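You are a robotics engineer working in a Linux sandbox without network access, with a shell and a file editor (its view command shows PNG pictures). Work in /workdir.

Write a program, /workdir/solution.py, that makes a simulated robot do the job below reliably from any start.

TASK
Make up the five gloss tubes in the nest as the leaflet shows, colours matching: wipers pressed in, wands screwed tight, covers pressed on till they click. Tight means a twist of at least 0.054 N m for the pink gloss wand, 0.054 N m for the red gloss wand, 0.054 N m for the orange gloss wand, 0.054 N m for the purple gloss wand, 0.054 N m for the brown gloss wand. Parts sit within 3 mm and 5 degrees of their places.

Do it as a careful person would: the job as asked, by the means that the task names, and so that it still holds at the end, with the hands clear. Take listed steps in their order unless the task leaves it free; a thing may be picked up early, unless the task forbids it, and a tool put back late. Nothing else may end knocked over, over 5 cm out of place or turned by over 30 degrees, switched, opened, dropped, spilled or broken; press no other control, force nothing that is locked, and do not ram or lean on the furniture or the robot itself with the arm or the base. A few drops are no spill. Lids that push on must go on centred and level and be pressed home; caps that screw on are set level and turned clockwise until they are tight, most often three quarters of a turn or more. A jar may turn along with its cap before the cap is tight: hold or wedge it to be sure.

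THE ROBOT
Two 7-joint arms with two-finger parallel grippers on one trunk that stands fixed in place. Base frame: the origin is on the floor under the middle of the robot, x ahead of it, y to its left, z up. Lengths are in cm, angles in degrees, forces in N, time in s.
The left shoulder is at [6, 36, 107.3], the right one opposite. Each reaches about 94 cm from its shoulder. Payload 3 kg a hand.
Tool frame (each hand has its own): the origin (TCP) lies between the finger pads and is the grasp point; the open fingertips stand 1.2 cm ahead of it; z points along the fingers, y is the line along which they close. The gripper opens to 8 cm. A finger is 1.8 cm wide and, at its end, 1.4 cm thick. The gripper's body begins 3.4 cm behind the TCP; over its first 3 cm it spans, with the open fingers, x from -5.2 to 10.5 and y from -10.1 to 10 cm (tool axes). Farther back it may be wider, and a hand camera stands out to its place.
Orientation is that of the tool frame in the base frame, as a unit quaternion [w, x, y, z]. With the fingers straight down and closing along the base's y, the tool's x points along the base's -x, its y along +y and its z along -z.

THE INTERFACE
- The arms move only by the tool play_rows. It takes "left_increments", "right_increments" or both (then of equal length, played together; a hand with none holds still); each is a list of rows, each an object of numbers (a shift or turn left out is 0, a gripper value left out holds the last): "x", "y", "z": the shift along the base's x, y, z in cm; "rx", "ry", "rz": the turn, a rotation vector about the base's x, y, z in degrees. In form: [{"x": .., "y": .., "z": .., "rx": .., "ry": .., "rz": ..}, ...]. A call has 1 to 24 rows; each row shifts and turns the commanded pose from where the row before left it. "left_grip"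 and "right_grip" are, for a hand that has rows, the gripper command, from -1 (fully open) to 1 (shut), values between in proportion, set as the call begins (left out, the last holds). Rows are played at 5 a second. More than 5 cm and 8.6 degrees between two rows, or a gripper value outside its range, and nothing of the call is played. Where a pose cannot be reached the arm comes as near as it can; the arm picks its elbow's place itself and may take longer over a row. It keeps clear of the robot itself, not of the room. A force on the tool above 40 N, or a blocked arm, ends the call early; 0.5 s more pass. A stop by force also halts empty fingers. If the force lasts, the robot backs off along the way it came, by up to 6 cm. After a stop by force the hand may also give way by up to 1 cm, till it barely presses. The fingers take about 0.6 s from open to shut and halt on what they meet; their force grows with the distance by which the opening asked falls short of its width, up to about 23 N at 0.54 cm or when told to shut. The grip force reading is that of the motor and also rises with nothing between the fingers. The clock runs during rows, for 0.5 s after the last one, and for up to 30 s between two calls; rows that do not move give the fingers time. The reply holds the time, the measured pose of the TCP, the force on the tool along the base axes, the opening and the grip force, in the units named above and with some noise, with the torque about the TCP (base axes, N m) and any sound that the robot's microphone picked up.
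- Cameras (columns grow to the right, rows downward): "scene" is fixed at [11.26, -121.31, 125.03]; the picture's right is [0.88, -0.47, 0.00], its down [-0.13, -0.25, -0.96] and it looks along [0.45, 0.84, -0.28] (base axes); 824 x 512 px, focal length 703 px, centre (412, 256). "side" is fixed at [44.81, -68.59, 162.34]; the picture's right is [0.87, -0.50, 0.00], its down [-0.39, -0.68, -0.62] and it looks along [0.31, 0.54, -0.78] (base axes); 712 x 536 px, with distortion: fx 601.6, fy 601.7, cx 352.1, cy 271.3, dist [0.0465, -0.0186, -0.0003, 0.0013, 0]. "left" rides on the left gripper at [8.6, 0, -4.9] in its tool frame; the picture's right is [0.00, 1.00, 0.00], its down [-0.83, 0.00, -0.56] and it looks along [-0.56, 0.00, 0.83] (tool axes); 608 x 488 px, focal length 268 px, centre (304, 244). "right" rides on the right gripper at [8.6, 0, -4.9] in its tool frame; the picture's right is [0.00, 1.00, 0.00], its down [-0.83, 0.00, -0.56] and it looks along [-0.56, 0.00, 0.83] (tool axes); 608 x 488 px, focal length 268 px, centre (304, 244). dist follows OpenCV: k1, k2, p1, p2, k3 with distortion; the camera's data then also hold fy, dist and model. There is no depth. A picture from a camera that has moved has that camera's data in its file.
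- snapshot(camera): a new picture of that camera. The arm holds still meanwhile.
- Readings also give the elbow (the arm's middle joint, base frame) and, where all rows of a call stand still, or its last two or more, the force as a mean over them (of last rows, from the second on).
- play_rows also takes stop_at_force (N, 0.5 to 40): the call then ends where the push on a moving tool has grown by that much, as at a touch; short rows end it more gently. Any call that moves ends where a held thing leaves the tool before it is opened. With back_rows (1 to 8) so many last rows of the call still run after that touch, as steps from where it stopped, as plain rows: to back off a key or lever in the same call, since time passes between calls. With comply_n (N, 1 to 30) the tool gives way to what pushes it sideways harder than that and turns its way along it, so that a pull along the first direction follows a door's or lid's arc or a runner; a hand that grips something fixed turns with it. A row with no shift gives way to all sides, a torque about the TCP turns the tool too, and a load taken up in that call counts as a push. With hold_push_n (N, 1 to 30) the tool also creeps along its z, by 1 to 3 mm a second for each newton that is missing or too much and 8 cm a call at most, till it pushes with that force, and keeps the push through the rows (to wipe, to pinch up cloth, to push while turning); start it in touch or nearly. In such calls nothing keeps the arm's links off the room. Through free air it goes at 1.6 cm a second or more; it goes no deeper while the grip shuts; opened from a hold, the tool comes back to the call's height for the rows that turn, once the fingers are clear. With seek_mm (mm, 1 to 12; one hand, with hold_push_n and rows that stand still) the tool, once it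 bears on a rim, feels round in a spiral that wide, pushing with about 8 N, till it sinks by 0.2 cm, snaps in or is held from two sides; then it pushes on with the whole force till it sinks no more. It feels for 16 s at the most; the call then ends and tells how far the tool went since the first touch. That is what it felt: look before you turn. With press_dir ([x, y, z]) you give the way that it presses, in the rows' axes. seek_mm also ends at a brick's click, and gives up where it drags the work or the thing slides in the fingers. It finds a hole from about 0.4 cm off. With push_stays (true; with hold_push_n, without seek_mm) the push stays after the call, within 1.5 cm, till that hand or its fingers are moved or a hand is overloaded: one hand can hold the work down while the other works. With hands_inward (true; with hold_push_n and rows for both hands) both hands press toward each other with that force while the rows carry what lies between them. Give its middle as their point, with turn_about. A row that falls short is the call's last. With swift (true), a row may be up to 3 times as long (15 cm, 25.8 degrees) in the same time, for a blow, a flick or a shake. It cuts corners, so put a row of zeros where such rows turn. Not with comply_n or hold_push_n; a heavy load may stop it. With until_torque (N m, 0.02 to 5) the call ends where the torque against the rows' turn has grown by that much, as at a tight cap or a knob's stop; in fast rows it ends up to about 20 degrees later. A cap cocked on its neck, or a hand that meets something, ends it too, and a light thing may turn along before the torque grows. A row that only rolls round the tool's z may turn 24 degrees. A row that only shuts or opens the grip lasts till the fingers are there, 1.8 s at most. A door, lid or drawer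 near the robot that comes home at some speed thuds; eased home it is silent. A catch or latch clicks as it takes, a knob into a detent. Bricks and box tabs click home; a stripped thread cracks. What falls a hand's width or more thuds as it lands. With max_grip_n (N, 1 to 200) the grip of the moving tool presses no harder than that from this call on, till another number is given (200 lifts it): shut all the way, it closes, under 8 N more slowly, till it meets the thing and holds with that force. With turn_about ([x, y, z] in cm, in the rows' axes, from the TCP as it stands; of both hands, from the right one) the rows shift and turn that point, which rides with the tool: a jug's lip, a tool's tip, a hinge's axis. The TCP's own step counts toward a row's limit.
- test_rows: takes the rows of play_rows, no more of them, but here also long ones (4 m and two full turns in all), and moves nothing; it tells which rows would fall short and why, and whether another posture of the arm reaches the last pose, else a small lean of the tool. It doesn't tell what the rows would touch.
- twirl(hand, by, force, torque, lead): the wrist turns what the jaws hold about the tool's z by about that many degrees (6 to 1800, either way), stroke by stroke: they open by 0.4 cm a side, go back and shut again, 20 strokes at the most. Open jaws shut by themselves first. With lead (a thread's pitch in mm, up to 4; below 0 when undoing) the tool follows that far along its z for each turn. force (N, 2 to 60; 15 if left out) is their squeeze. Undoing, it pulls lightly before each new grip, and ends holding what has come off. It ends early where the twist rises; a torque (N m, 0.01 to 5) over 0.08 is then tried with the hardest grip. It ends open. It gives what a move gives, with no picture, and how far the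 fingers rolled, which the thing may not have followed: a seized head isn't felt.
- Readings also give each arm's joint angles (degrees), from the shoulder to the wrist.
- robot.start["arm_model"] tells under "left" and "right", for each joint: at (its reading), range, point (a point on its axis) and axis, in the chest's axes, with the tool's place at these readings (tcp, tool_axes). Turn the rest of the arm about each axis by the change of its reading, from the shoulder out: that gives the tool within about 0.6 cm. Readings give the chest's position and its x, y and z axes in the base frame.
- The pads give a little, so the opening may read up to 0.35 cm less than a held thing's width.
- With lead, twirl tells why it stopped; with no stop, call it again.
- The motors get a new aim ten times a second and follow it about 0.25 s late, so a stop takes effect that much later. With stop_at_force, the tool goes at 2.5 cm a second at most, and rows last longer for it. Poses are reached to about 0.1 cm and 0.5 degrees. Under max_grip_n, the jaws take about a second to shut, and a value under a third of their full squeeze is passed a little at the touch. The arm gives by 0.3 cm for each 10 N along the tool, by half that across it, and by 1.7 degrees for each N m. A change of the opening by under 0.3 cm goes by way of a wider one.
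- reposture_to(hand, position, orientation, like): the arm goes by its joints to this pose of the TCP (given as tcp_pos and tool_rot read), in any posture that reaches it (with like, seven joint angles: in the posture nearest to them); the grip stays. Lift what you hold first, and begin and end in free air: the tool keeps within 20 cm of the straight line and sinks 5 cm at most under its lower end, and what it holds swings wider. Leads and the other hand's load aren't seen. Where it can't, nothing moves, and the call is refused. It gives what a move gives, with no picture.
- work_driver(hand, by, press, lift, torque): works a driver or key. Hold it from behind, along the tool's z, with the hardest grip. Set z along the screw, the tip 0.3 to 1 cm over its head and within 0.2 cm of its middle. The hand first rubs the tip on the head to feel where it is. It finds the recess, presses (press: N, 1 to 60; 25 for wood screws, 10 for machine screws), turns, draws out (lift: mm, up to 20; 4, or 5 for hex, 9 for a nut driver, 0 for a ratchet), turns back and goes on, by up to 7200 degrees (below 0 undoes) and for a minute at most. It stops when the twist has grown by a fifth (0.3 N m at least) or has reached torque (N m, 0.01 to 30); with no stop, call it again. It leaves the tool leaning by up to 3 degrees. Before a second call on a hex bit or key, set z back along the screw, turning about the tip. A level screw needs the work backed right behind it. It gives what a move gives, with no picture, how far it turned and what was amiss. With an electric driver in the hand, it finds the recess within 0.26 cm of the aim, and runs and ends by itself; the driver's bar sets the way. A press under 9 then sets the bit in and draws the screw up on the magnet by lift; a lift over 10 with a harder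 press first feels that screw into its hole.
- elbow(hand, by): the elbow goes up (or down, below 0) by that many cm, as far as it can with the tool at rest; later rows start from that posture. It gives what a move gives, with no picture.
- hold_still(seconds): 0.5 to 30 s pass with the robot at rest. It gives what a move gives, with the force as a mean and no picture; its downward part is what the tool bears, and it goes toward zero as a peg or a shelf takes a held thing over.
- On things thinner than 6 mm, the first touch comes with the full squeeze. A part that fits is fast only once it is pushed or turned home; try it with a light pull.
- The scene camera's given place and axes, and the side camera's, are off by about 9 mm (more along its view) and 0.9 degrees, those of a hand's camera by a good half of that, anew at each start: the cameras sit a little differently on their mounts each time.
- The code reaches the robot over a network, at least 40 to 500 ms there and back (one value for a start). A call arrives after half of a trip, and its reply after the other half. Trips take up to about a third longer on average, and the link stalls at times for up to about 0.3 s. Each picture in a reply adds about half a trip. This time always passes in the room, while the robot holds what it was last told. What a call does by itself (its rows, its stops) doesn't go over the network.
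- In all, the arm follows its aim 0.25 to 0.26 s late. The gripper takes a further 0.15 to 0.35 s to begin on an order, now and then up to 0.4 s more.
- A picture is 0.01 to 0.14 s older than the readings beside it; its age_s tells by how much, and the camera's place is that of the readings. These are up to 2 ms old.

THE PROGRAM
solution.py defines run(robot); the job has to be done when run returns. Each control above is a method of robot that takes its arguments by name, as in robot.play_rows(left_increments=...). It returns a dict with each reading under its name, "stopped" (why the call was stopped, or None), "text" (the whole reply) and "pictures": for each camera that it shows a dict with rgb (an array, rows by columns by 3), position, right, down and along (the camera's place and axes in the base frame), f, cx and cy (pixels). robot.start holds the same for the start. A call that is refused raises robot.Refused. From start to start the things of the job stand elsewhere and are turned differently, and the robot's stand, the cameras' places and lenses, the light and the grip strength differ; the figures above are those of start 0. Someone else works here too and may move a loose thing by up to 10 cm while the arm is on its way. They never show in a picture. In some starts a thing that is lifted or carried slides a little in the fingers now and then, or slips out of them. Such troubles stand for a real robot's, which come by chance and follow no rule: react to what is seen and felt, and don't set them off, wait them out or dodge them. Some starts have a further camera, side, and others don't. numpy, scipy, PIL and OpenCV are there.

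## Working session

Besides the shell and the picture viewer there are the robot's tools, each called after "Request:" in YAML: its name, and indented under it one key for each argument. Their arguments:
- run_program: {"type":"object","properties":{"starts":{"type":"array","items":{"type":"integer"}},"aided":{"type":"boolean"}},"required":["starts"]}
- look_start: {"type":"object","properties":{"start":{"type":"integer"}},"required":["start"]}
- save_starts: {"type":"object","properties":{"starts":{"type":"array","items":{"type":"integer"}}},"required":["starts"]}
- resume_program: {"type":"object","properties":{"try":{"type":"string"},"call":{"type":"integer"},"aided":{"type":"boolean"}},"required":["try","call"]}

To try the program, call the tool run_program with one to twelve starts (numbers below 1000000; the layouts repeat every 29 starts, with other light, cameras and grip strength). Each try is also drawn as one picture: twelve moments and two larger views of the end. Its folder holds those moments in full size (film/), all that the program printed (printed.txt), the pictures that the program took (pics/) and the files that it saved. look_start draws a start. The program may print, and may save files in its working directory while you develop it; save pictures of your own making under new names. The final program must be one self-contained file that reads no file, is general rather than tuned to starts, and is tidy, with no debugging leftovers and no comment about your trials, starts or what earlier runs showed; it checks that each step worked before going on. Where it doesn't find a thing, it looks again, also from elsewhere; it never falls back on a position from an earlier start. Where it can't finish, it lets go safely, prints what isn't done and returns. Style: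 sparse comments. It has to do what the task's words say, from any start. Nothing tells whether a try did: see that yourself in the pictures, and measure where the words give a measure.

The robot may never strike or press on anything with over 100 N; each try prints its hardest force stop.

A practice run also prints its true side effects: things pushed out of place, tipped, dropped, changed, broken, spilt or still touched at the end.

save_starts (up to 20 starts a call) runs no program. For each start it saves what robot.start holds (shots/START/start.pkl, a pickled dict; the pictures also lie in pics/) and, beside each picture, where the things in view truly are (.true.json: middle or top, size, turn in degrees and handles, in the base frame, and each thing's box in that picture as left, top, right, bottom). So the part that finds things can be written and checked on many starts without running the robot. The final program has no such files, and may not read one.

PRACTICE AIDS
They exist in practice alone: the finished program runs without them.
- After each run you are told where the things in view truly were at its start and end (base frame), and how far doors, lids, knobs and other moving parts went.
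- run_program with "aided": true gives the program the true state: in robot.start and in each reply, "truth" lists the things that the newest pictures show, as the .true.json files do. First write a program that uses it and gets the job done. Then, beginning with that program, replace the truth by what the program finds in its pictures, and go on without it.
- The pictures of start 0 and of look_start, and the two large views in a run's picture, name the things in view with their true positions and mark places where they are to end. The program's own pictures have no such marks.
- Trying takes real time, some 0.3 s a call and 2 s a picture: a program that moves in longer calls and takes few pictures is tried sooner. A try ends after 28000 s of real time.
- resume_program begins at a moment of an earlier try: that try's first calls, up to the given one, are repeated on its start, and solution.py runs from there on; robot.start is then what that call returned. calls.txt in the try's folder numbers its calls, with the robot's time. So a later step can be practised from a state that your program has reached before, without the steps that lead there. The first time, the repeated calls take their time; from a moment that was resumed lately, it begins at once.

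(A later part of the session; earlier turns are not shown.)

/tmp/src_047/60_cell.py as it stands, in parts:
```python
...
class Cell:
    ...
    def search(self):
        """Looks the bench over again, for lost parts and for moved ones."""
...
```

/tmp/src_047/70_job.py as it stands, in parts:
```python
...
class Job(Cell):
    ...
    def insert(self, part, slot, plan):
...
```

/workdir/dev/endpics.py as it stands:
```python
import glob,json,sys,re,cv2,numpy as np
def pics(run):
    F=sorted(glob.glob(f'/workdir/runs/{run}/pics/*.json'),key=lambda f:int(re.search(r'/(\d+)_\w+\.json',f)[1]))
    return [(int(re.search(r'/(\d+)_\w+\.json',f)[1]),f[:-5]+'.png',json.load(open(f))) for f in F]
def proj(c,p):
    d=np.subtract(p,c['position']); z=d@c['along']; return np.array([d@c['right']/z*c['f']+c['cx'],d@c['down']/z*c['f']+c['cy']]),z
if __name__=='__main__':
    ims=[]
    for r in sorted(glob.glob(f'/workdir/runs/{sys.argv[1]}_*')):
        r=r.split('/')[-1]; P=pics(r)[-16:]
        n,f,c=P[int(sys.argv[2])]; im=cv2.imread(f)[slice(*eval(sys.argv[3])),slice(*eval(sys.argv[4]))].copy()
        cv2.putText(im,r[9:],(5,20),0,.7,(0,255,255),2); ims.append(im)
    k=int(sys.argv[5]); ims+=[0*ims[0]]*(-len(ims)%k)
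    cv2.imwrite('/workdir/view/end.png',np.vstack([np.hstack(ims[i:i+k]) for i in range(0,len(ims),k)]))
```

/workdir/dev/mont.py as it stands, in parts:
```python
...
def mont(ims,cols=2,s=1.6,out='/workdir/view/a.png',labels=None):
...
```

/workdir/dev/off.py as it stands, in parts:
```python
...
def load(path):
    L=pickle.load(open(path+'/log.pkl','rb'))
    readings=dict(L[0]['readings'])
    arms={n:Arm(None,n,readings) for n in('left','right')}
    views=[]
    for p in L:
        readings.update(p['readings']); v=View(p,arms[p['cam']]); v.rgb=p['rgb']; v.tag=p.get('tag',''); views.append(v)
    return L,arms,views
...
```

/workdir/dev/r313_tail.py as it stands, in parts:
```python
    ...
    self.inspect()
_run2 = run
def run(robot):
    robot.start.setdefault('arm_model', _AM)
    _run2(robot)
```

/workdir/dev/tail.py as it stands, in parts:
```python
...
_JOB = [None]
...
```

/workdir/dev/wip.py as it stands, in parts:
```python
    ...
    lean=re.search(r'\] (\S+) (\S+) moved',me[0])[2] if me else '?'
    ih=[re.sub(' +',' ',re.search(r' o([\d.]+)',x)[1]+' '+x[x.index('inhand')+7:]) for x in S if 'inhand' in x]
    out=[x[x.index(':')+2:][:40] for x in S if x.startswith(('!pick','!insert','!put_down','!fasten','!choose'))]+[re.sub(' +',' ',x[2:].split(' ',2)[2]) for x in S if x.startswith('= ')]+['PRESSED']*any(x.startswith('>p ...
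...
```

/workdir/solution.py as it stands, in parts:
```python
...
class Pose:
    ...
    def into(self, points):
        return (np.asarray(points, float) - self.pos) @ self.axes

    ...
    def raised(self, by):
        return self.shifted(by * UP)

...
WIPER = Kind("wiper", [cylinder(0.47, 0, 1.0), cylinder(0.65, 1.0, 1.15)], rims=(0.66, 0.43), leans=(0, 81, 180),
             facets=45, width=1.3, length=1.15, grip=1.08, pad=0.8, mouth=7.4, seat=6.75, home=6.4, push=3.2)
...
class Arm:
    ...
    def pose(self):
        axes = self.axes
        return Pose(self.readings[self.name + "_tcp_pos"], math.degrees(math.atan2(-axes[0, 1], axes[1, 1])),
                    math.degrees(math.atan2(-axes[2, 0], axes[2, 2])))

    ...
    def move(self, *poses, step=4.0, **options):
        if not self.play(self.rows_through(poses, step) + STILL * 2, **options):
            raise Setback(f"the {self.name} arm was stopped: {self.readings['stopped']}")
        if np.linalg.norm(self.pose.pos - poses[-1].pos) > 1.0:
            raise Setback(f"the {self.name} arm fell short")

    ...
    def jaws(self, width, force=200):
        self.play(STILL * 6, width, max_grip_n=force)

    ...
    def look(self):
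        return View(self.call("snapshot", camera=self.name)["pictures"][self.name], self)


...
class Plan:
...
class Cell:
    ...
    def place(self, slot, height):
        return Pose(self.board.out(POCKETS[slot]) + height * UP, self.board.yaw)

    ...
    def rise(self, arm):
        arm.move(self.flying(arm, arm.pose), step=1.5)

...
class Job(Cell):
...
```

View /workdir/view/end.png

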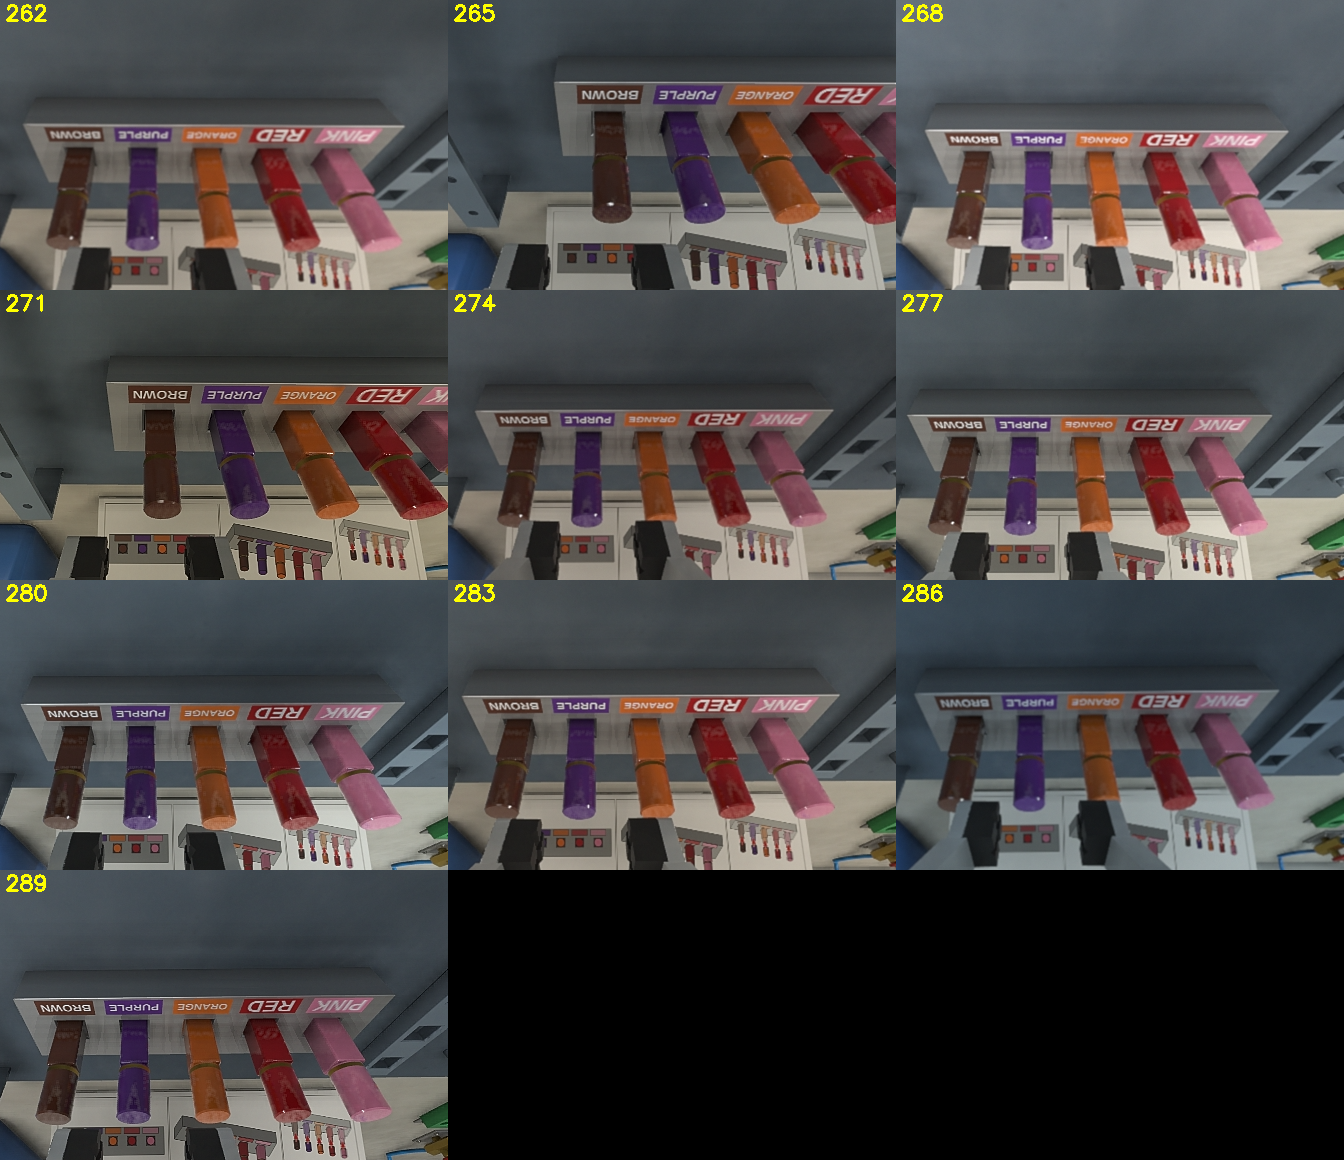

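Request:
run_program:
  starts: [320,323,326,329,332,335,338,341,344,347]

```text
start 320: the program ran to its end; ended at 1925 s after 979 calls; force stops 0; side effects: none; picture: runs/047_start320/film.png
truly, at the start (base frame, cm): pink gloss tube middle [74.3, -10.6, 79.6], turned -67.0 degrees; red gloss tube middle [74.9, 15.3, 79.6], turned 99.0 degrees; orange gloss tube middle [46.8, 2.2, 79.6], turned -141.0 degrees; purple gloss tube middle [56.4, 19.6, 79.6], turned -74.0 degrees; brown gloss tube middle [50.4, 10.4, 79.6], turned 18.0 degrees; wiper middle [50.5, 23.5, 77.7], turned 90.0 degrees; pink gloss wand middle [65.5, -27.5, 80.2], turned 90.0 degrees; pink cover middle [52.3, -36.9, 77.6], turned -38.0 degrees; wiper middle [55.5, 23.5, 77.7], turned 90.0 degrees; red gloss wand middle [50.5, -27.5, 80.2], turned 90.0 degrees; red cover middle [55.0, -44.0, 76.7], turned 53.0 degrees; wiper middle [60.5, 23.5, 77.7], turned 90.0 degrees; orange gloss wand middle [70.5, -27.5, 80.2], turned 90.0 degrees; orange cover middle [63.1, -46.7, 76.7], turned 19.0 degrees; wiper middle [65.5, 23.5, 77.7], turned 90.0 degrees; purple gloss wand middle [55.5, -27.5, 80.2], turned 90.0 degrees
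truly, at the end (base frame, cm): pink gloss tube middle [62.5, 4.1, 80.4], turned -1.0 degrees; red gloss tube middle [62.5, -1.0, 80.4], turned 0.0 degrees; orange gloss tube middle [62.5, -5.9, 80.4], turned -180.0 degrees; purple gloss tube middle [62.5, -10.9, 80.4], turned -90.0 degrees; brown gloss tube middle [62.5, -16.0, 80.4], turned -1.0 degrees; wiper middle [62.5, -16.0, 83.7], turned 45.0 degrees; pink gloss wand middle [62.5, 4.1, 81.2], turned 104.0 degrees; pink cover middle [62.5, 4.1, 84.6], turned -24.0 degrees; red gloss wand middle [62.5, -1.0, 81.2], turned 165.0 degrees; red cover middle [62.5, -1.0, 84.6], turned 52.0 degrees; wiper middle [62.5, -5.9, 83.7], turned 90.0 degrees; orange gloss wand middle [62.5, -5.9, 81.2], turned -165.0 degrees; orange cover middle [62.5, -5.9, 84.6], turned 62.0 degrees; wiper middle [62.5, -1.0, 83.7], turned 94.0 degrees; purple gloss wand middle [62.5, -10.9, 81.2], turned 120.0 degrees; purple cover middle [62.5, -10.9, 84.6], turned -28.0 degrees
purple cover: the fingers did not close on it
All five tubes are made up.

start 323: the program ran to its end; ended at 1639 s after 867 calls; force stops 0; side effects: none; picture: runs/047_start323/film.png
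truly, at the start (base frame, cm): pink gloss tube middle [51.9, -16.1, 79.6], turned 131.0 degrees; red gloss tube middle [48.9, -6.8, 79.6], turned -88.0 degrees; orange gloss tube middle [45.1, 12.7, 79.6], turned -99.0 degrees; purple gloss tube middle [52.6, 31.9, 78.7], turned -110.0 degrees; brown gloss tube middle [56.5, -11.0, 79.6], turned -167.0 degrees; wiper middle [50.5, 23.5, 77.7], turned 90.0 degrees; pink gloss wand middle [65.5, -27.5, 80.2], turned 90.0 degrees; pink cover middle [69.7, -8.3, 77.6], turned -10.0 degrees; wiper middle [55.5, 23.5, 77.7], turned 90.0 degrees; red gloss wand middle [50.5, -27.5, 80.2], turned 90.0 degrees; red cover middle [61.9, -45.0, 76.7], turned 115.0 degrees; wiper middle [60.5, 23.5, 77.7], turned 90.0 degrees; orange gloss wand middle [70.5, -27.5, 80.2], turned 90.0 degrees; orange cover middle [77.7, -36.2, 76.7], turned 99.0 degrees; wiper middle [65.5, 23.5, 77.7], turned 90.0 degrees; purple gloss wand middle [55.5, -27.5, 80.2], turned 90.0 degrees
truly, at the end (base frame, cm): pink gloss tube middle [62.5, 4.0, 80.4], turned -180.0 degrees; red gloss tube middle [62.5, -1.0, 80.4], turned -91.0 degrees; orange gloss tube middle [62.5, -6.0, 80.4], turned -90.0 degrees; purple gloss tube middle [62.5, -11.0, 80.4], turned 179.0 degrees; brown gloss tube middle [62.5, -16.0, 80.4], turned -91.0 degrees; wiper middle [62.5, -16.0, 83.7], turned 44.0 degrees; pink gloss wand middle [62.5, 4.0, 81.2], turned 106.0 degrees; pink cover middle [62.5, 4.0, 84.6], turned -100.0 degrees; wiper middle [62.5, -11.0, 83.7], turned 85.0 degrees; red gloss wand middle [62.5, -1.0, 81.2], turned 164.0 degrees; red cover middle [62.5, -1.0, 84.6], turned 146.0 degrees; wiper middle [62.5, -6.0, 83.7], turned 90.0 degrees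; orange gloss wand middle [62.5, -6.0, 81.2], turned 165.0 degrees; orange cover middle [62.5, -6.0, 84.6], turned 175.0 degrees; wiper middle [62.5, -1.0, 83.7], turned 90.0 degrees; purple gloss wand middle [62.5, -11.0, 81.2], turned 119.0 degrees
All five tubes are made up.

start 326: the program ran to its end; ended at 1586 s after 888 calls; force stops 0; side effects: none; picture: runs/047_start326/film.png
truly, at the start (base frame, cm): pink gloss tube middle [35.6, -14.1, 79.6], turned 47.0 degrees; red gloss tube middle [48.0, 9.5, 79.6], turned 62.0 degrees; orange gloss tube middle [35.4, 6.9, 79.6], turned -109.0 degrees; purple gloss tube middle [65.8, -14.7, 79.6], turned 54.0 degrees; brown gloss tube middle [42.8, 23.2, 78.7], turned 62.0 degrees; wiper middle [40.5, 13.5, 77.7], turned 90.0 degrees; pink gloss wand middle [55.5, -37.5, 80.2], turned 90.0 degrees; pink cover middle [66.1, -49.9, 77.6], turned -13.0 degrees; wiper middle [45.5, 13.5, 77.7], turned 90.0 degrees; red gloss wand middle [40.5, -37.5, 80.2], turned 90.0 degrees; red cover middle [48.0, -55.0, 76.7], turned 25.0 degrees; wiper middle [50.5, 13.5, 77.7], turned 90.0 degrees; orange gloss wand middle [60.5, -37.5, 80.2], turned 90.0 degrees; orange cover middle [41.0, -31.0, 77.6], turned 43.0 degrees; wiper middle [55.5, 13.5, 77.7], turned 90.0 degrees; purple gloss wand middle [45.5, -37.5, 80.2], turned 90.0 degrees
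truly, at the end (base frame, cm): pink gloss tube middle [52.5, -6.0, 80.4], turned 89.0 degrees; red gloss tube middle [52.5, -10.9, 80.4], turned 90.0 degrees; orange gloss tube middle [52.5, -16.0, 80.4], turned -91.0 degrees; purple gloss tube middle [52.5, -21.0, 80.4], turned 179.0 degrees; brown gloss tube middle [52.5, -25.9, 80.4], turned 90.0 degrees; wiper middle [52.5, -6.0, 83.7], turned 89.0 degrees; pink gloss wand middle [52.5, -6.0, 81.2], turned 119.0 degrees; pink cover middle [52.5, -6.0, 84.6], turned -13.0 degrees; red gloss wand middle [52.5, -10.9, 81.2], turned 165.0 degrees; red cover middle [52.5, -10.9, 84.6], turned 55.0 degrees; wiper middle [52.5, -21.0, 83.7], turned 45.0 degrees; orange gloss wand middle [52.5, -16.0, 81.2], turned 164.0 degrees; orange cover middle [52.5, -16.0, 84.6], turned 45.0 degrees; wiper middle [52.5, -25.9, 83.7], turned 48.0 degrees; purple gloss wand middle [52.5, -21.0, 81.2], turned 104.0 degrees; purple cover middle [52.5, -21.0, 84.6], turned 52.0 degrees
All five tubes are made up.

start 329: the program ran to its end; ended at 2108 s after 1013 calls; force stops 0; side effects: none; picture: runs/047_start329/film.png
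truly, at the start (base frame, cm): pink gloss tube middle [60.4, 40.6, 78.7], turned -8.0 degrees; red gloss tube middle [66.6, 44.4, 76.0], turned -89.0 degrees; orange gloss tube middle [43.0, 23.8, 78.7], turned 87.0 degrees; purple gloss tube middle [49.8, 9.9, 79.6], turned -121.0 degrees; brown gloss tube middle [43.4, 7.2, 78.7], turned -177.0 degrees; wiper middle [50.5, 33.5, 77.7], turned 90.0 degrees; pink gloss wand middle [65.5, -17.5, 80.2], turned 90.0 degrees; pink cover middle [71.6, -39.3, 76.7], turned 117.0 degrees; wiper middle [55.5, 33.5, 77.7], turned 90.0 degrees; red gloss wand middle [50.5, -17.5, 80.2], turned 90.0 degrees; red cover middle [75.2, 3.1, 77.6], turned -168.0 degrees; wiper middle [60.5, 33.5, 77.7], turned 90.0 degrees; orange gloss wand middle [70.5, -17.5, 80.2], turned 90.0 degrees; orange cover middle [72.6, -35.1, 76.7], turned -171.0 degrees; wiper middle [65.5, 33.5, 77.7], turned 90.0 degrees; purple gloss wand middle [55.5, -17.5, 80.2], turned 90.0 degrees
truly, at the end (base frame, cm): pink gloss tube middle [62.5, 14.0, 80.4], turned -91.0 degrees; red gloss tube middle [62.5, 9.0, 80.4], turned -2.0 degrees; orange gloss tube middle [62.5, 4.0, 80.4], turned 89.0 degrees; purple gloss tube middle [62.5, -1.0, 80.4], turned -90.0 degrees; brown gloss tube middle [62.5, -6.0, 80.4], turned 90.0 degrees; wiper middle [62.5, -6.0, 83.7], turned 91.0 degrees; pink gloss wand middle [62.5, 14.0, 81.2], turned 123.0 degrees; pink cover middle [62.5, 14.0, 84.6], turned 163.0 degrees; wiper middle [62.5, -1.0, 83.7], turned 89.0 degrees; red gloss wand middle [62.5, 9.0, 81.2], turned -177.0 degrees; red cover middle [62.5, 9.0, 84.6], turned 149.0 degrees; wiper middle [62.5, 4.0, 83.7], turned 89.0 degrees; orange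 gloss wand middle [62.5, 4.0, 81.2], turned 164.0 degrees; orange cover middle [62.5, 4.0, 84.6], turned -155.0 degrees; wiper middle [62.5, 9.0, 83.7], turned 86.0 degrees; purple gloss wand middle [62.5, -1.0, 81.2], turned 120.0 degrees
red tube: no hand can get at it
All five tubes are made up.

start 332: the program ran to its end; ended at 1860 s after 918 calls; force stops 0; side effects: none; picture: runs/047_start332/film.png
truly, at the start (base frame, cm): pink gloss tube middle [37.8, 7.5, 79.6], turned -68.0 degrees; red gloss tube middle [56.4, 12.4, 79.6], turned 21.0 degrees; orange gloss tube middle [62.4, -9.3, 79.6], turned 42.0 degrees; purple gloss tube middle [37.3, 2.0, 79.6], turned 178.0 degrees; brown gloss tube middle [52.4, 10.0, 79.6], turned 172.0 degrees; wiper middle [40.5, 23.5, 77.7], turned 90.0 degrees; pink gloss wand middle [55.5, -27.5, 80.2], turned 90.0 degrees; pink cover middle [41.3, -18.1, 77.6], turned -53.0 degrees; wiper middle [45.5, 23.5, 77.7], turned 90.0 degrees; red gloss wand middle [40.5, -27.5, 80.2], turned 90.0 degrees; red cover middle [36.8, -24.6, 77.6], turned 88.0 degrees; wiper middle [50.5, 23.5, 77.7], turned 90.0 degrees; orange gloss wand middle [60.5, -27.5, 80.2], turned 90.0 degrees; orange cover middle [44.7, -6.3, 77.6], turned 67.0 degrees; wiper middle [55.5, 23.5, 77.7], turned 90.0 degrees; purple gloss wand middle [45.5, -27.5, 80.2], turned 90.0 degrees
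truly, at the end (base frame, cm): pink gloss tube middle [52.5, 4.0, 80.4], turned -90.0 degrees; red gloss tube middle [52.5, -1.0, 80.4], turned -1.0 degrees; orange gloss tube middle [52.5, -6.0, 80.4], turned 90.0 degrees; purple gloss tube middle [52.5, -11.0, 80.4], turned 180.0 degrees; brown gloss tube middle [52.5, -16.0, 80.4], turned 179.0 degrees; wiper middle [52.5, -6.0, 83.7], turned 89.0 degrees; pink gloss wand middle [52.5, 4.0, 81.2], turned 120.0 degrees; pink cover middle [52.5, 4.0, 84.6], turned -24.0 degrees; wiper middle [52.5, -11.0, 83.7], turned 96.0 degrees; red gloss wand middle [52.5, -1.0, 81.2], turned -173.0 degrees; red cover middle [52.5, -1.0, 84.6], turned 73.0 degrees; wiper middle [52.5, -16.0, 83.7], turned 89.0 degrees; orange gloss wand middle [52.5, -6.0, 81.2], turned -174.0 degrees; orange cover middle [52.5, -6.0, 84.6], turned 144.0 degrees; wiper middle [52.5, -1.0, 83.7], turned 113.0 degrees; purple gloss wand middle [52.5, -11.0, 81.2], turned 135.0 degrees
All five tubes are made up.

start 335: the program ran to its end; ended at 1934 s after 1080 calls; force stops 0; side effects: none; picture: runs/047_start335/film.png
truly, at the start (base frame, cm): pink gloss tube middle [48.5, 28.7, 79.6], turned 103.0 degrees; red gloss tube middle [37.1, 12.9, 78.7], turned -53.0 degrees; orange gloss tube middle [64.0, 21.6, 79.6], turned -15.0 degrees; purple gloss tube middle [65.2, -5.9, 79.6], turned 26.0 degrees; brown gloss tube middle [59.7, 38.5, 79.6], turned 156.0 degrees; wiper middle [45.5, 33.5, 77.7], turned 90.0 degrees; pink gloss wand middle [60.5, -17.5, 80.2], turned 90.0 degrees; pink cover middle [60.5, -28.8, 77.6], turned -175.0 degrees; wiper middle [50.5, 33.5, 77.7], turned 90.0 degrees; red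 gloss wand middle [45.5, -17.5, 80.2], turned 90.0 degrees; red cover middle [79.6, -27.4, 76.7], turned 79.0 degrees; wiper middle [55.5, 33.5, 77.7], turned 90.0 degrees; orange gloss wand middle [65.5, -17.5, 80.2], turned 90.0 degrees; orange cover middle [60.4, -21.9, 77.6], turned -85.0 degrees; wiper middle [60.5, 33.5, 77.7], turned 90.0 degrees; purple gloss wand middle [50.5, -17.5, 80.2], turned 90.0 degrees
truly, at the end (base frame, cm): pink gloss tube middle [57.5, 14.0, 80.4], turned 90.0 degrees; red gloss tube middle [57.5, 9.0, 80.4], turned -92.0 degrees; orange gloss tube middle [57.5, 4.0, 80.4], turned 0.0 degrees; purple gloss tube middle [57.5, -1.0, 80.4], turned 90.0 degrees; brown gloss tube middle [57.5, -6.0, 80.4], turned 89.0 degrees; wiper middle [57.5, 14.0, 83.7], turned 91.0 degrees; pink gloss wand middle [57.5, 14.0, 81.2], turned 120.0 degrees; pink cover middle [57.5, 14.0, 84.6], turned -162.0 degrees; red gloss wand middle [57.5, 9.0, 81.2], turned 167.0 degrees; red cover middle [57.5, 9.0, 84.6], turned 139.0 degrees; wiper middle [57.5, -1.0, 83.7], turned 91.0 degrees; orange gloss wand middle [57.5, 4.0, 81.2], turned 180.0 degrees; orange cover middle [57.5, 4.0, 84.6], turned -84.0 degrees; wiper middle [57.5, 4.0, 83.7], turned 86.0 degrees; purple gloss wand middle [57.5, -1.0, 81.2], turned 120.0 degrees; purple cover middle [57.5, -1.0, 84.6], turned 105.0 degrees
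brown cover: the fingers did not close on it
All five tubes are made up.

start 338: the program ran to its end; ended at 4446 s after 2490 calls; force stops 0; side effects: gloss wiper purple is still touched; picture: runs/047_start338/film.png
truly, at the start (base frame, cm): pink gloss tube middle [50.7, 9.0, 79.6], turned 94.0 degrees; red gloss tube middle [50.3, -10.4, 79.6], turned -6.0 degrees; orange gloss tube middle [44.8, 5.0, 79.6], turned 53.0 degrees; purple gloss tube middle [40.3, -4.2, 79.6], turned 52.0 degrees; brown gloss tube middle [43.9, 0.4, 79.6], turned 110.0 degrees; wiper middle [45.5, 28.5, 77.7], turned 90.0 degrees; pink gloss wand middle [60.5, -22.5, 80.2], turned 90.0 degrees; pink cover middle [40.6, -9.8, 77.6], turned 138.0 degrees; wiper middle [50.5, 28.5, 77.7], turned 90.0 degrees; red gloss wand middle [45.5, -22.5, 80.2], turned 90.0 degrees; red cover middle [64.9, -2.7, 77.6], turned 83.0 degrees; wiper middle [55.5, 28.5, 77.7], turned 90.0 degrees; orange gloss wand middle [65.5, -22.5, 80.2], turned 90.0 degrees; orange cover middle [57.0, -17.5, 77.6], turned 60.0 degrees; wiper middle [60.5, 28.5, 77.7], turned 90.0 degrees; purple gloss wand middle [50.5, -22.5, 80.2], turned 90.0 degrees
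truly, at the end (base frame, cm): pink gloss tube middle [57.5, 9.0, 80.4], turned -180.0 degrees; red gloss tube middle [57.5, 4.1, 80.4], turned 90.0 degrees; orange gloss tube middle [57.5, -1.0, 80.4], turned 89.0 degrees; purple gloss tube middle [57.5, -5.9, 80.4], turned 90.0 degrees; brown gloss tube middle [57.5, -11.0, 80.4], turned 90.0 degrees; wiper middle [57.5, 4.1, 83.7], turned 90.0 degrees; pink gloss wand middle [60.5, -22.5, 80.2], turned 90.0 degrees; pink cover middle [40.6, -9.8, 77.6], turned 138.0 degrees; wiper middle [57.5, -11.0, 83.7], turned 88.0 degrees; red gloss wand middle [57.5, 4.1, 81.2], turned -180.0 degrees; red cover middle [57.5, 4.1, 84.6], turned 8.0 degrees; wiper middle [57.5, -5.9, 83.7], turned 90.0 degrees; orange gloss wand middle [65.5, -22.5, 80.2], turned 90.0 degrees; orange cover middle [57.0, -17.5, 77.6], turned 60.0 degrees; wiper middle [38.6, 50.9, 109.2], turned 159.0 degrees; purple gloss wand middle [57.5, -5.9, 81.2], turned 120.0 degrees
orange wiper: it does not go home
red wiper: the fingers met something
pink wiper: the fingers met something
orange wiper: the fingers met something
red wiper: the fingers met something
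pink wiper: the fingers met something
orange wiper: the fingers met something
pink wiper: the fingers met something
orange wiper: the fingers met something
pink wiper: the fingers met something
orange wiper: the fingers met something
pink wiper: the fingers met something
red wand: the fingers met something
red wand: the fingers met something
purple cover: the fingers met something
Not done: pink wiper, pink wand, pink cover, orange wiper, orange wand, orange cover.

start 341: the program ran to its end; ended at 1865 s after 944 calls; force stops 0; side effects: none; picture: runs/047_start341/film.png
truly, at the start (base frame, cm): pink gloss tube middle [62.6, 32.5, 79.6], turned -78.0 degrees; red gloss tube middle [52.4, 7.4, 79.6], turned 91.0 degrees; orange gloss tube middle [44.8, -9.4, 79.6], turned 8.0 degrees; purple gloss tube middle [49.3, 15.8, 79.6], turned -50.0 degrees; brown gloss tube middle [75.2, 8.2, 79.6], turned 25.0 degrees; wiper middle [50.5, 28.5, 77.7], turned 90.0 degrees; pink gloss wand middle [65.5, -22.5, 80.2], turned 90.0 degrees; pink cover middle [55.7, -17.7, 77.6], turned -38.0 degrees; wiper middle [55.5, 28.5, 77.7], turned 90.0 degrees; red gloss wand middle [50.5, -22.5, 80.2], turned 90.0 degrees; red cover middle [42.6, -32.7, 76.7], turned 73.0 degrees; wiper middle [60.5, 28.5, 77.7], turned 90.0 degrees; orange gloss wand middle [70.5, -22.5, 80.2], turned 90.0 degrees; orange cover middle [46.3, -4.6, 77.6], turned -164.0 degrees; wiper middle [65.5, 28.5, 77.7], turned 90.0 degrees; purple gloss wand middle [55.5, -22.5, 80.2], turned 90.0 degrees
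truly, at the end (base frame, cm): pink gloss tube middle [62.5, 9.0, 80.4], turned -90.0 degrees; red gloss tube middle [62.6, 4.0, 80.4], turned 90.0 degrees; orange gloss tube middle [62.5, -1.0, 80.4], turned 0.0 degrees; purple gloss tube middle [62.5, -6.0, 80.4], turned -90.0 degrees; brown gloss tube middle [62.5, -11.0, 80.4], turned -90.0 degrees; wiper middle [62.5, -11.0, 83.7], turned 90.0 degrees; pink gloss wand middle [62.5, 9.0, 81.2], turned 125.0 degrees; pink cover middle [62.5, 9.0, 84.6], turned -25.0 degrees; wiper middle [62.5, -6.0, 83.7], turned 90.0 degrees; red gloss wand middle [62.6, 4.0, 81.2], turned 165.0 degrees; red cover middle [62.6, 4.0, 84.6], turned 149.0 degrees; wiper middle [62.5, -1.0, 83.7], turned 96.0 degrees; orange gloss wand middle [62.5, -1.0, 81.2], turned 165.0 degrees; orange cover middle [62.5, -1.0, 84.6], turned -149.0 degrees; wiper middle [62.6, 4.0, 83.7], turned 77.0 degrees; purple gloss wand middle [62.5, -6.0, 81.2], turned 119.0 degrees
All five tubes are made up.

start 344: the program ran to its end; ended at 1678 s after 911 calls; force stops 0; side effects: none; picture: runs/047_start344/film.png
truly, at the start (base frame, cm): pink gloss tube middle [63.6, -15.9, 79.6], turned -33.0 degrees; red gloss tube middle [56.9, 5.4, 79.6], turned -95.0 degrees; orange gloss tube middle [49.0, -11.3, 79.6], turned 36.0 degrees; purple gloss tube middle [40.9, -5.4, 79.6], turned -76.0 degrees; brown gloss tube middle [46.2, -2.1, 79.6], turned 1.0 degrees; wiper middle [45.5, 18.5, 77.7], turned 90.0 degrees; pink gloss wand middle [60.5, -32.5, 80.2], turned 90.0 degrees; pink cover middle [67.8, -42.2, 77.6], turned 105.0 degrees; wiper middle [50.5, 18.5, 77.7], turned 90.0 degrees; red gloss wand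 middle [45.5, -32.5, 80.2], turned 90.0 degrees; red cover middle [40.9, -18.9, 77.6], turned 4.0 degrees; wiper middle [55.5, 18.5, 77.7], turned 90.0 degrees; orange gloss wand middle [65.5, -32.5, 80.2], turned 90.0 degrees; orange cover middle [37.8, -29.8, 76.1], turned -90.0 degrees; wiper middle [60.5, 18.5, 77.7], turned 90.0 degrees; purple gloss wand middle [50.5, -32.5, 80.2], turned 90.0 degrees
truly, at the end (base frame, cm): pink gloss tube middle [57.5, -1.0, 80.4], turned -90.0 degrees; red gloss tube middle [57.5, -6.0, 80.4], turned -91.0 degrees; orange gloss tube middle [57.5, -11.0, 80.4], turned 0.0 degrees; purple gloss tube middle [57.5, -16.0, 80.4], turned -90.0 degrees; brown gloss tube middle [57.5, -21.0, 80.4], turned 0.0 degrees; wiper middle [57.5, -16.0, 83.7], turned 90.0 degrees; pink gloss wand middle [57.5, -1.0, 81.2], turned 120.0 degrees; pink cover middle [57.5, -1.0, 84.6], turned -151.0 degrees; wiper middle [57.5, -11.0, 83.7], turned 87.0 degrees; red gloss wand middle [57.5, -6.0, 81.2], turned 167.0 degrees; red cover middle [57.5, -6.0, 84.6], turned 19.0 degrees; wiper middle [57.5, -21.0, 83.7], turned 44.0 degrees; orange gloss wand middle [57.5, -11.0, 81.2], turned 168.0 degrees; orange cover middle [57.5, -11.0, 84.6], turned 14.0 degrees; wiper middle [57.5, -6.0, 83.7], turned 92.0 degrees; purple gloss wand middle [57.5, -16.0, 81.2], turned 104.0 degrees
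All five tubes are made up.

start 347: the program ran to its end; ended at 1886 s after 951 calls; force stops 0; side effects: none; picture: runs/047_start347/film.png
truly, at the start (base frame, cm): pink gloss tube middle [52.1, 20.1, 79.6], turned -177.0 degrees; red gloss tube middle [65.3, 7.2, 79.6], turned -151.0 degrees; orange gloss tube middle [56.7, 27.0, 79.6], turned 152.0 degrees; purple gloss tube middle [48.6, 28.6, 79.6], turned 160.0 degrees; brown gloss tube middle [35.7, -7.6, 79.6], turned 12.0 degrees; wiper middle [40.5, 23.5, 77.7], turned 90.0 degrees; pink gloss wand middle [55.5, -27.5, 80.2], turned 90.0 degrees; pink cover middle [32.8, -30.8, 76.1], turned -90.0 degrees; wiper middle [45.5, 23.5, 77.7], turned 90.0 degrees; red gloss wand middle [40.5, -27.5, 80.2], turned 90.0 degrees; red cover middle [46.2, -5.7, 77.6], turned -46.0 degrees; wiper middle [50.5, 23.5, 77.7], turned 90.0 degrees; orange gloss wand middle [60.5, -27.5, 80.2], turned 90.0 degrees; orange cover middle [34.5, -43.6, 76.7], turned 177.0 degrees; wiper middle [55.5, 23.5, 77.7], turned 90.0 degrees; purple gloss wand middle [45.5, -27.5, 80.2], turned 90.0 degrees
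truly, at the end (base frame, cm): pink gloss tube middle [52.6, 4.0, 80.4], turned 180.0 degrees; red gloss tube middle [52.5, -1.0, 80.4], turned -91.0 degrees; orange gloss tube middle [52.6, -6.0, 80.4], turned 179.0 degrees; purple gloss tube middle [52.6, -11.0, 80.4], turned 90.0 degrees; brown gloss tube middle [52.5, -16.0, 80.4], turned -1.0 degrees; wiper middle [52.6, -6.0, 83.7], turned 92.0 degrees; pink gloss wand middle [52.6, 4.0, 81.2], turned 122.0 degrees; pink cover middle [52.6, 4.0, 84.6], turned -60.0 degrees; wiper middle [52.6, -11.0, 83.7], turned 89.0 degrees; red gloss wand middle [52.5, -1.0, 81.2], turned 178.0 degrees; red cover middle [52.5, -1.0, 84.6], turned 29.0 degrees; wiper middle [52.5, -16.0, 83.7], turned 93.0 degrees; orange gloss wand middle [52.6, -6.0, 81.2], turned 164.0 degrees; orange cover middle [52.6, -6.0, 84.6], turned -62.0 degrees; wiper middle [52.5, -1.0, 83.7], turned 90.0 degrees; purple gloss wand middle [52.6, -11.0, 81.2], turned 135.0 degrees
All five tubes are made up.
```

```bash
cd /workdir && cat > /tmp/p338.py <<'E'
import sys; sys.path.insert(0,'dev')
from endpics import *; from mont import mont
P=[p for p in pics('047_start338') if p[0]>0]
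calls=open('runs/047_start338/calls.txt').read().splitlines()
snaps=[c.split()[:2] for c in calls if 'snapshot' in c]
sel=[(p,s) for p,s in zip(P,snaps) if 215<p[0]<400]
for p,s in sel: print(p[0],s,p[1][-9:],np.round(p[2]['position'],1))
mont([cv2.imread(p[1])[...,::-1][180:488,130:480] for p,s in sel[:12]],4,1,labels=[p[0] for p,s in sel])
E
python /tmp/p338.py
```

```text
218 ['188', '342.6'] right.png [57.4 -4.4 98.3]
237 ['205', '376.4'] right.png [49.   8.9 91.3]
240 ['208', '379.2'] right.png [41.9  8.6 91.3]
251 ['218', '400.3'] right.png [57.4  7.6 98.3]
254 ['221', '403.1'] right.png [57.4  0.6 98.2]
277 ['242', '446.5'] _left.png [50.5 30.2 91.4]
280 ['245', '449.3'] _left.png [50.3 37.3 91.4]
315 ['277', '509.6'] _left.png [55.3 30.4 91.6]
318 ['280', '512.4'] _left.png [55.4 37.2 91.6]
350 ['310', '568.3'] _left.png [60.4 30.5 91.5]
353 ['313', '571.2'] _left.png [60.4 37.2 91.5]
395 ['353', '656.8'] _left.png [ 31.8  15.9 107.8]
399 ['356', '660.4'] _left.png [ 37.5  37.9 104.9]
```

View /workdir/view/a.png

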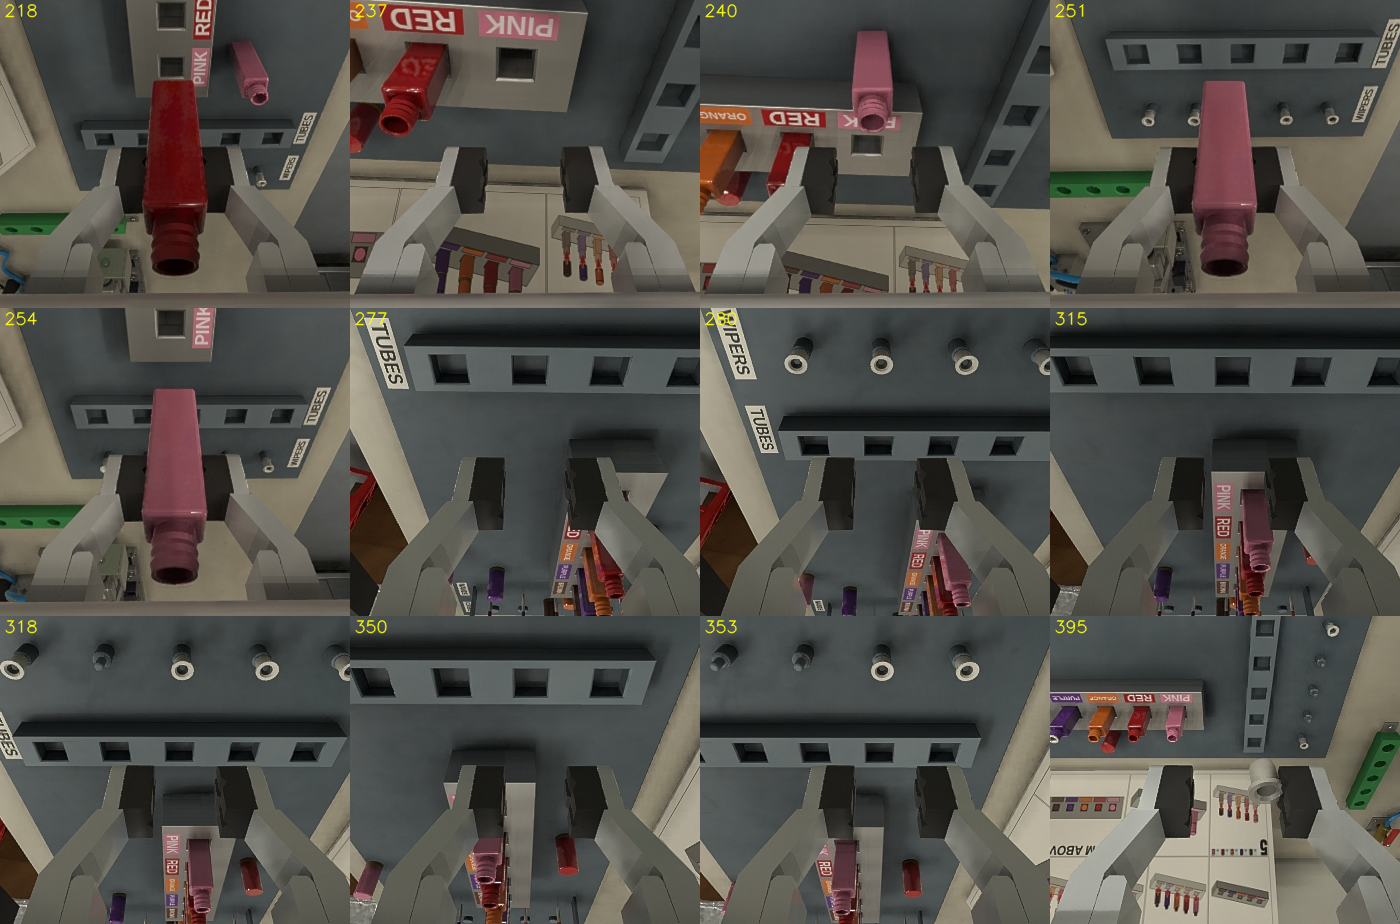

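```bash
cd /workdir && python - <<'E'
c=[l.split() for l in open('runs/047_start338/calls.txt')]
for a,b in((244,277),(279,310),(312,353)):
    print(' '.join(f"{c[i][0]}:{c[i][3][:4]}+{float(c[i][1])-float(c[i-1][1]):.1f}" for i in range(a,b)));print()
import cv2
im=cv2.imread('runs/047_start338/pics/395_left.png')[300:420,230:400]
cv2.imwrite('view/a.png',cv2.resize(im,None,fx=6,fy=6,interpolation=cv2.INTER_CUBIC))
E
cat dev/grip_tail.py; grep -l "" runs/*/trace.txt | wc -l; grep -h -A9 "^=measure white" runs/03[0-6]*/trace.txt | grep -E "\[1.0, 7\]|\[200\]" | sed -E 's/.*play_ 6 (\[[^]]*\]).* o([0-9.]+).*/\1 \2/' | sort | uniq -c
```

```text
245:snap+0.3 246:play+1.6 247:play+4.0 248:play+1.9 249:play+1.5 250:play+1.7 251:play+1.6 252:play+1.6 253:play+1.7 254:play+3.6 255:play+2.0 256:play+2.3 257:play+2.2 258:test+0.3 259:play+3.8 260:play+1.3 261:play+1.6 262:play+1.6 263:play+1.6 264:play+3.0 265:play+2.3 266:play+2.4 267:play+1.6 268:test+0.3 269:play+2.4 270:play+2.0 271:play+4.2 272:play+1.5 273:test+0.4 274:test+0.3 275:test+0.3 276:play+3.5 277:snap+0.2

280:snap+0.4 281:play+1.6 282:play+4.0 283:play+1.6 284:play+1.7 285:play+1.6 286:play+3.2 287:play+2.1 288:play+2.2 289:play+2.2 290:test+0.4 291:play+3.4 292:play+1.4 293:play+1.6 294:play+1.7 295:play+1.6 296:play+1.6 297:play+3.2 298:play+2.0 299:play+2.5 300:play+1.6 301:test+0.4 302:play+1.8 303:play+2.0 304:play+4.4 305:play+1.4 306:test+0.4 307:test+0.3 308:test+0.3 309:play+3.4 310:snap+0.3

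313:snap+0.3 314:play+1.5 315:play+4.1 316:play+1.6 317:play+1.6 318:play+1.6 319:play+6.9 320:play+2.0 321:play+2.2 322:play+2.2 323:test+0.3 324:play+3.2 325:play+1.5 326:play+1.8 327:play+1.6 328:play+3.2 329:play+1.5 330:play+2.5 331:play+1.6 332:test+0.4 333:play+1.8 334:play+2.1 335:play+4.4 336:play+1.7 337:test+0.3 338:play+1.8 339:play+2.0 340:play+5.4 341:play+1.6 342:test+0.4 343:play+1.9 344:play+2.0 345:play+5.4 346:play+1.7 347:play+1.4 348:play+1.4 349:test+0.3 350:play+4.7 351:test+0.3 352:play+3.4 353:snap+0.3

def _run(robot):
    j = Job(robot); _JOB[0] = j
    j.identify(j.find_board()); j.fit_all(TUBE)
    ways = {'A': [(0, 7), (None, 200)], 'B': [(1.2, 200), (0, 200)], 'C': [(0, 2), (None, 200)], 'D': [(1.55, 200), (0, 3), (None, 200)],
            'E': [(1.2, 200), (0, 7), (None, 14), (None, 200)], 'F': [(0, 4), (None, 10), (None, 16), (None, 22)]}
    out = {k: [] for k in ways}
    for slot in range(3):
        part, plan, _ = j.choose(WIPER, slot, (0,)); a = plan.arm
        j.measure(part, j.look_over(a, plan.tools[0], part.middle, plan.opening))
        tool = facing_like(WIPER, part.pose, plan.source.yaw).carrier(plan.held); part.slot = 9
        a.feel(tool.raised(.6), 5, .5)
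        for n in range(4):
            for k, way in ways.items():
                a.move(tool.shifted((.1, .1, .3)), tool); o = []; t = a.readings['time']
                for w, f in way: a.jaws(w, f); o.append(a.opening)
                out[k].append(o + [a.readings['time'] - t]); a.jaws(2.2)
        j.rise(a)
    for k, v in out.items(): print(k, 'mean', np.mean(v, 0), 'min', np.min(v, 0)[:-1], 'max', np.max(v, 0)[:-1])
117
      2 [200] 0.0
      1 [200] 0.83
      1 [200] 0.86
      1 [200] 0.87
      1 [200] 0.9
      2 [200] 1.09
      6 [200] 1.12
      3 [200] 1.13
      2 [200] 1.14
      4 [200] 1.15
      6 [200] 1.16
     13 [200] 1.17
     18 [200] 1.18
     40 [200] 1.19
     44 [200] 1.2
     43 [200] 1.21
     41 [200] 1.22
     19 [200] 1.23
     10 [200] 1.24
      2 [200] 1.25
```

View /workdir/view/a.png

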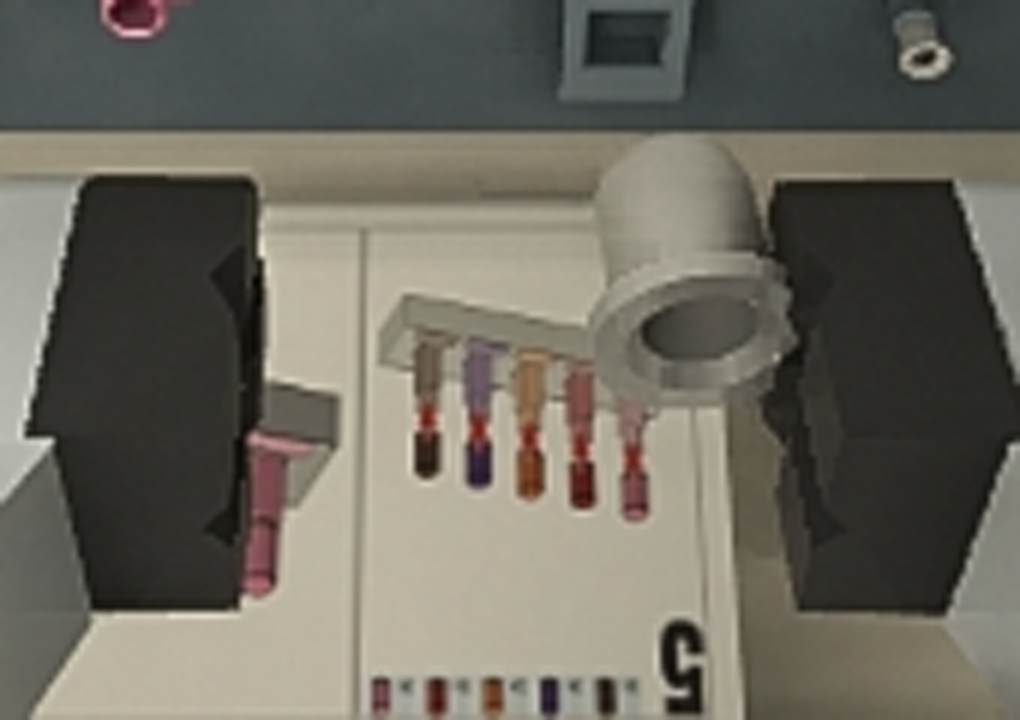

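Request:
save_starts:
  starts: [338]

```text
shots/338: start.pkl, pics/000_scene.true.json, pics/000_right.true.json, pics/000_left.true.json, pics/000_side.true.json
```

```bash
cd /workdir && python - <<'E'
import re,glob,numpy as np,collections
rows=[]
for f in sorted(glob.glob('runs/0[23]*/trace.txt')):
    L=open(f).read().splitlines()
    for i,l in enumerate(L):
        if l.startswith('=measure white'):
            for k in range(i+2,min(i+18,len(L)-1)):
                m=re.search(r' t([\d.]+) . play_ 6 \[(7, 1.0|1.0, 7)\].* o([\d.]+)',L[k])
                if m:
                    t0=float(re.search(r' t([\d.]+)',L[k-1])[1]); o2=re.search(r' o([\d.]+)',L[k+1])
                    rows.append((round(float(m[1])-t0,1),float(m[3]),float(o2[1]),f[5:-10],k,l.split('] ')[1][:12]));break
print(len(rows)); a=np.array([r[:3] for r in rows]); print(np.percentile(a,[0,1,5,50,95,99,100],axis=0))
for r in rows:
    if r[0]>5 or r[2]<1.12: print(r)
import pickle,json
st=pickle.load(open('shots/338/start.pkl','rb'))
am=repr(json.loads(json.dumps(st['arm_model'],default=lambda a:np.asarray(a).tolist())))
open('dev/r338_head.py','w').write('''

_AM = '''+am+'''
_run2 = run
def run(robot):
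    robot.start.setdefault('arm_model', _AM)
    _run2(robot)
''')
E
sed -e 's/313/338/g; s/039_/047_/g' dev/t_313.py | sed '/^for i,p in enumerate/,$d' > dev/t_338.py; echo "j.identify(V[4:]); print([(a.mount.tolist(),a.white.tolist()) for a in j.arms]); open('dev/r338_head.py','a').write('_STATE = '+repr(((j.board.pos.tolist(),j.board.yaw),[(a.mount.tolist(),a.white.tolist(),a.posture) for a in j.arms],[(p.pose.pos.tolist(),p.pose.yaw,p.pose.lean) for p in j.parts]))+'\n')" >> dev/t_338.py; python dev/t_338.py
```

```text
388
[[2.4    0.     0.    ]
 [2.5    0.9135 0.8687]
 [2.6    1.19   1.1335]
 [3.     1.265  1.21  ]
 [3.665  1.29   1.26  ]
 [4.     1.3213 1.27  ]
 [4.2    1.68   1.68  ]]
(2.5, 1.49, 0.0, '031_start108', 504, '272.8 80.8 m')
(3.2, 0.83, 0.83, '031_start109', 618, '210.3 81.2 m')
(3.0, 0.87, 0.87, '031_start109', 952, '226.3 81.2 m')
(3.5, 1.11, 1.11, '031_start116', 648, '47.7 81.0 mo')
(3.2, 1.07, 1.07, '031_start116', 777, '300.3 81.0 m')
(3.1, 1.18, 1.09, '033_start120', 1265, '0.0 0.0 move')
(2.9, 0.92, 0.9, '033_start121', 848, '0.0 180.0 mo')
(2.6, 1.17, 1.09, '033_start121', 1126, '0.0 0.0 move')
(3.4, 0.0, 0.0, '033_start123', 534, '0.0 0.0 move')
(3.1, 0.86, 0.86, '033_start125', 625, '0.0 180.0 mo')
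[1, 2, 4, 7, 13, 16, 20, 23, 27, 30, 34, 37, 44, 48, 52, 55, 59, 62]
[55.42 -0.92 75.85] 0.031431945220224376 0.9399416909620991
[([-0.4833676603859722, 0.12636257622296493, 0.12481647674668615, -0.25288370865827275, 0.2752081784330837, -0.2678553808039349], [0.17149870594342548, 0.16232799829506295, 0.1313905213393417]), ([-0.013292298627694052, -0.0006114407181115711, -0.7476800596470945, 0.01577263344974423, 0.3284908829549502, 0.10940629517772832], [0.15784639752272403, 0.1417558458520145, 0.11111442364898383])]
```

```bash
cd /workdir && cat >> dev/r338_head.py <<'E'
def _restore(self):
    _JOB[0] = self
    b, arms, parts = _STATE
    self.board = Pose(*b)
    for a, (m, w, q) in zip(self.arms, arms): a.mount, a.white, a.posture = np.array(m), np.array(w), q
    for p, q in zip(self.parts, parts): p.pose = Pose(*q)
    for i, slot in ((0, 0), (1, 1), (2, 2), (3, 3), (4, 4), (5, 4), (6, 3)):
        p = self.parts[i]; p.slot, p.fast = slot, True; p.pose = self.place(slot, p.kind.home)
    return self.arms[0], self.parts[7]
def _show(a, tag):
    a.look(); R = a.readings
    t = min((t for t in R['truth'] if t['name'] == 'wiper'), key=lambda t: np.linalg.norm(a.pose.pos - t['centre']))
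    print(tag, R['time'], 'o', a.opening, 'g', R['left_grasp_force'], 'F', R['left_force'], 'wiper', a.pose.into(t['centre']), t['tilt'], t['yaw'])
def _lift(self, a, part):
    a.load, a.held = part, Pose(a.pose.into(part.pose.pos) * (1, 0, 1), 0, -a.pose.lean)
    tool = a.pose; a.move(tool.raised(1.2), step=.4); self.rise(a)
    return Plan(0, a, a.held, part.pose, Pose(self.place(2, WIPER.seat).pos, -90), 2.2)
E
cat > dev/x_tail.py <<'E'
def _work(self):
    a, part = _restore(self)
    print([l for l in a.readings['text'].splitlines() if not l.startswith(('right', 'chest'))])
    _show(a, 'soft'); a.jaws(None, 200); _show(a, 'hard')
    plan = _lift(self, a, part); _show(a, 'lifted')
    def let_go(arm):
        _show(a, 'in neck'); arm.load = None; arm.jaws(2.2); _show(a, 'opened'); arm.jaws(3.2); _show(a, 'wider'); self.rise(arm); _show(a, 'risen')
    self.let_go = let_go
    self.insert(part, 2, plan)
Job.finish = lambda self: None
E
cat src/*.py dev/tail.py dev/r338_head.py dev/x_tail.py > solution.py; (cd /tmp && python -c "
import runpy; runpy.run_path('/workdir/solution.py'); print('ok')")
```

```text
ok
```

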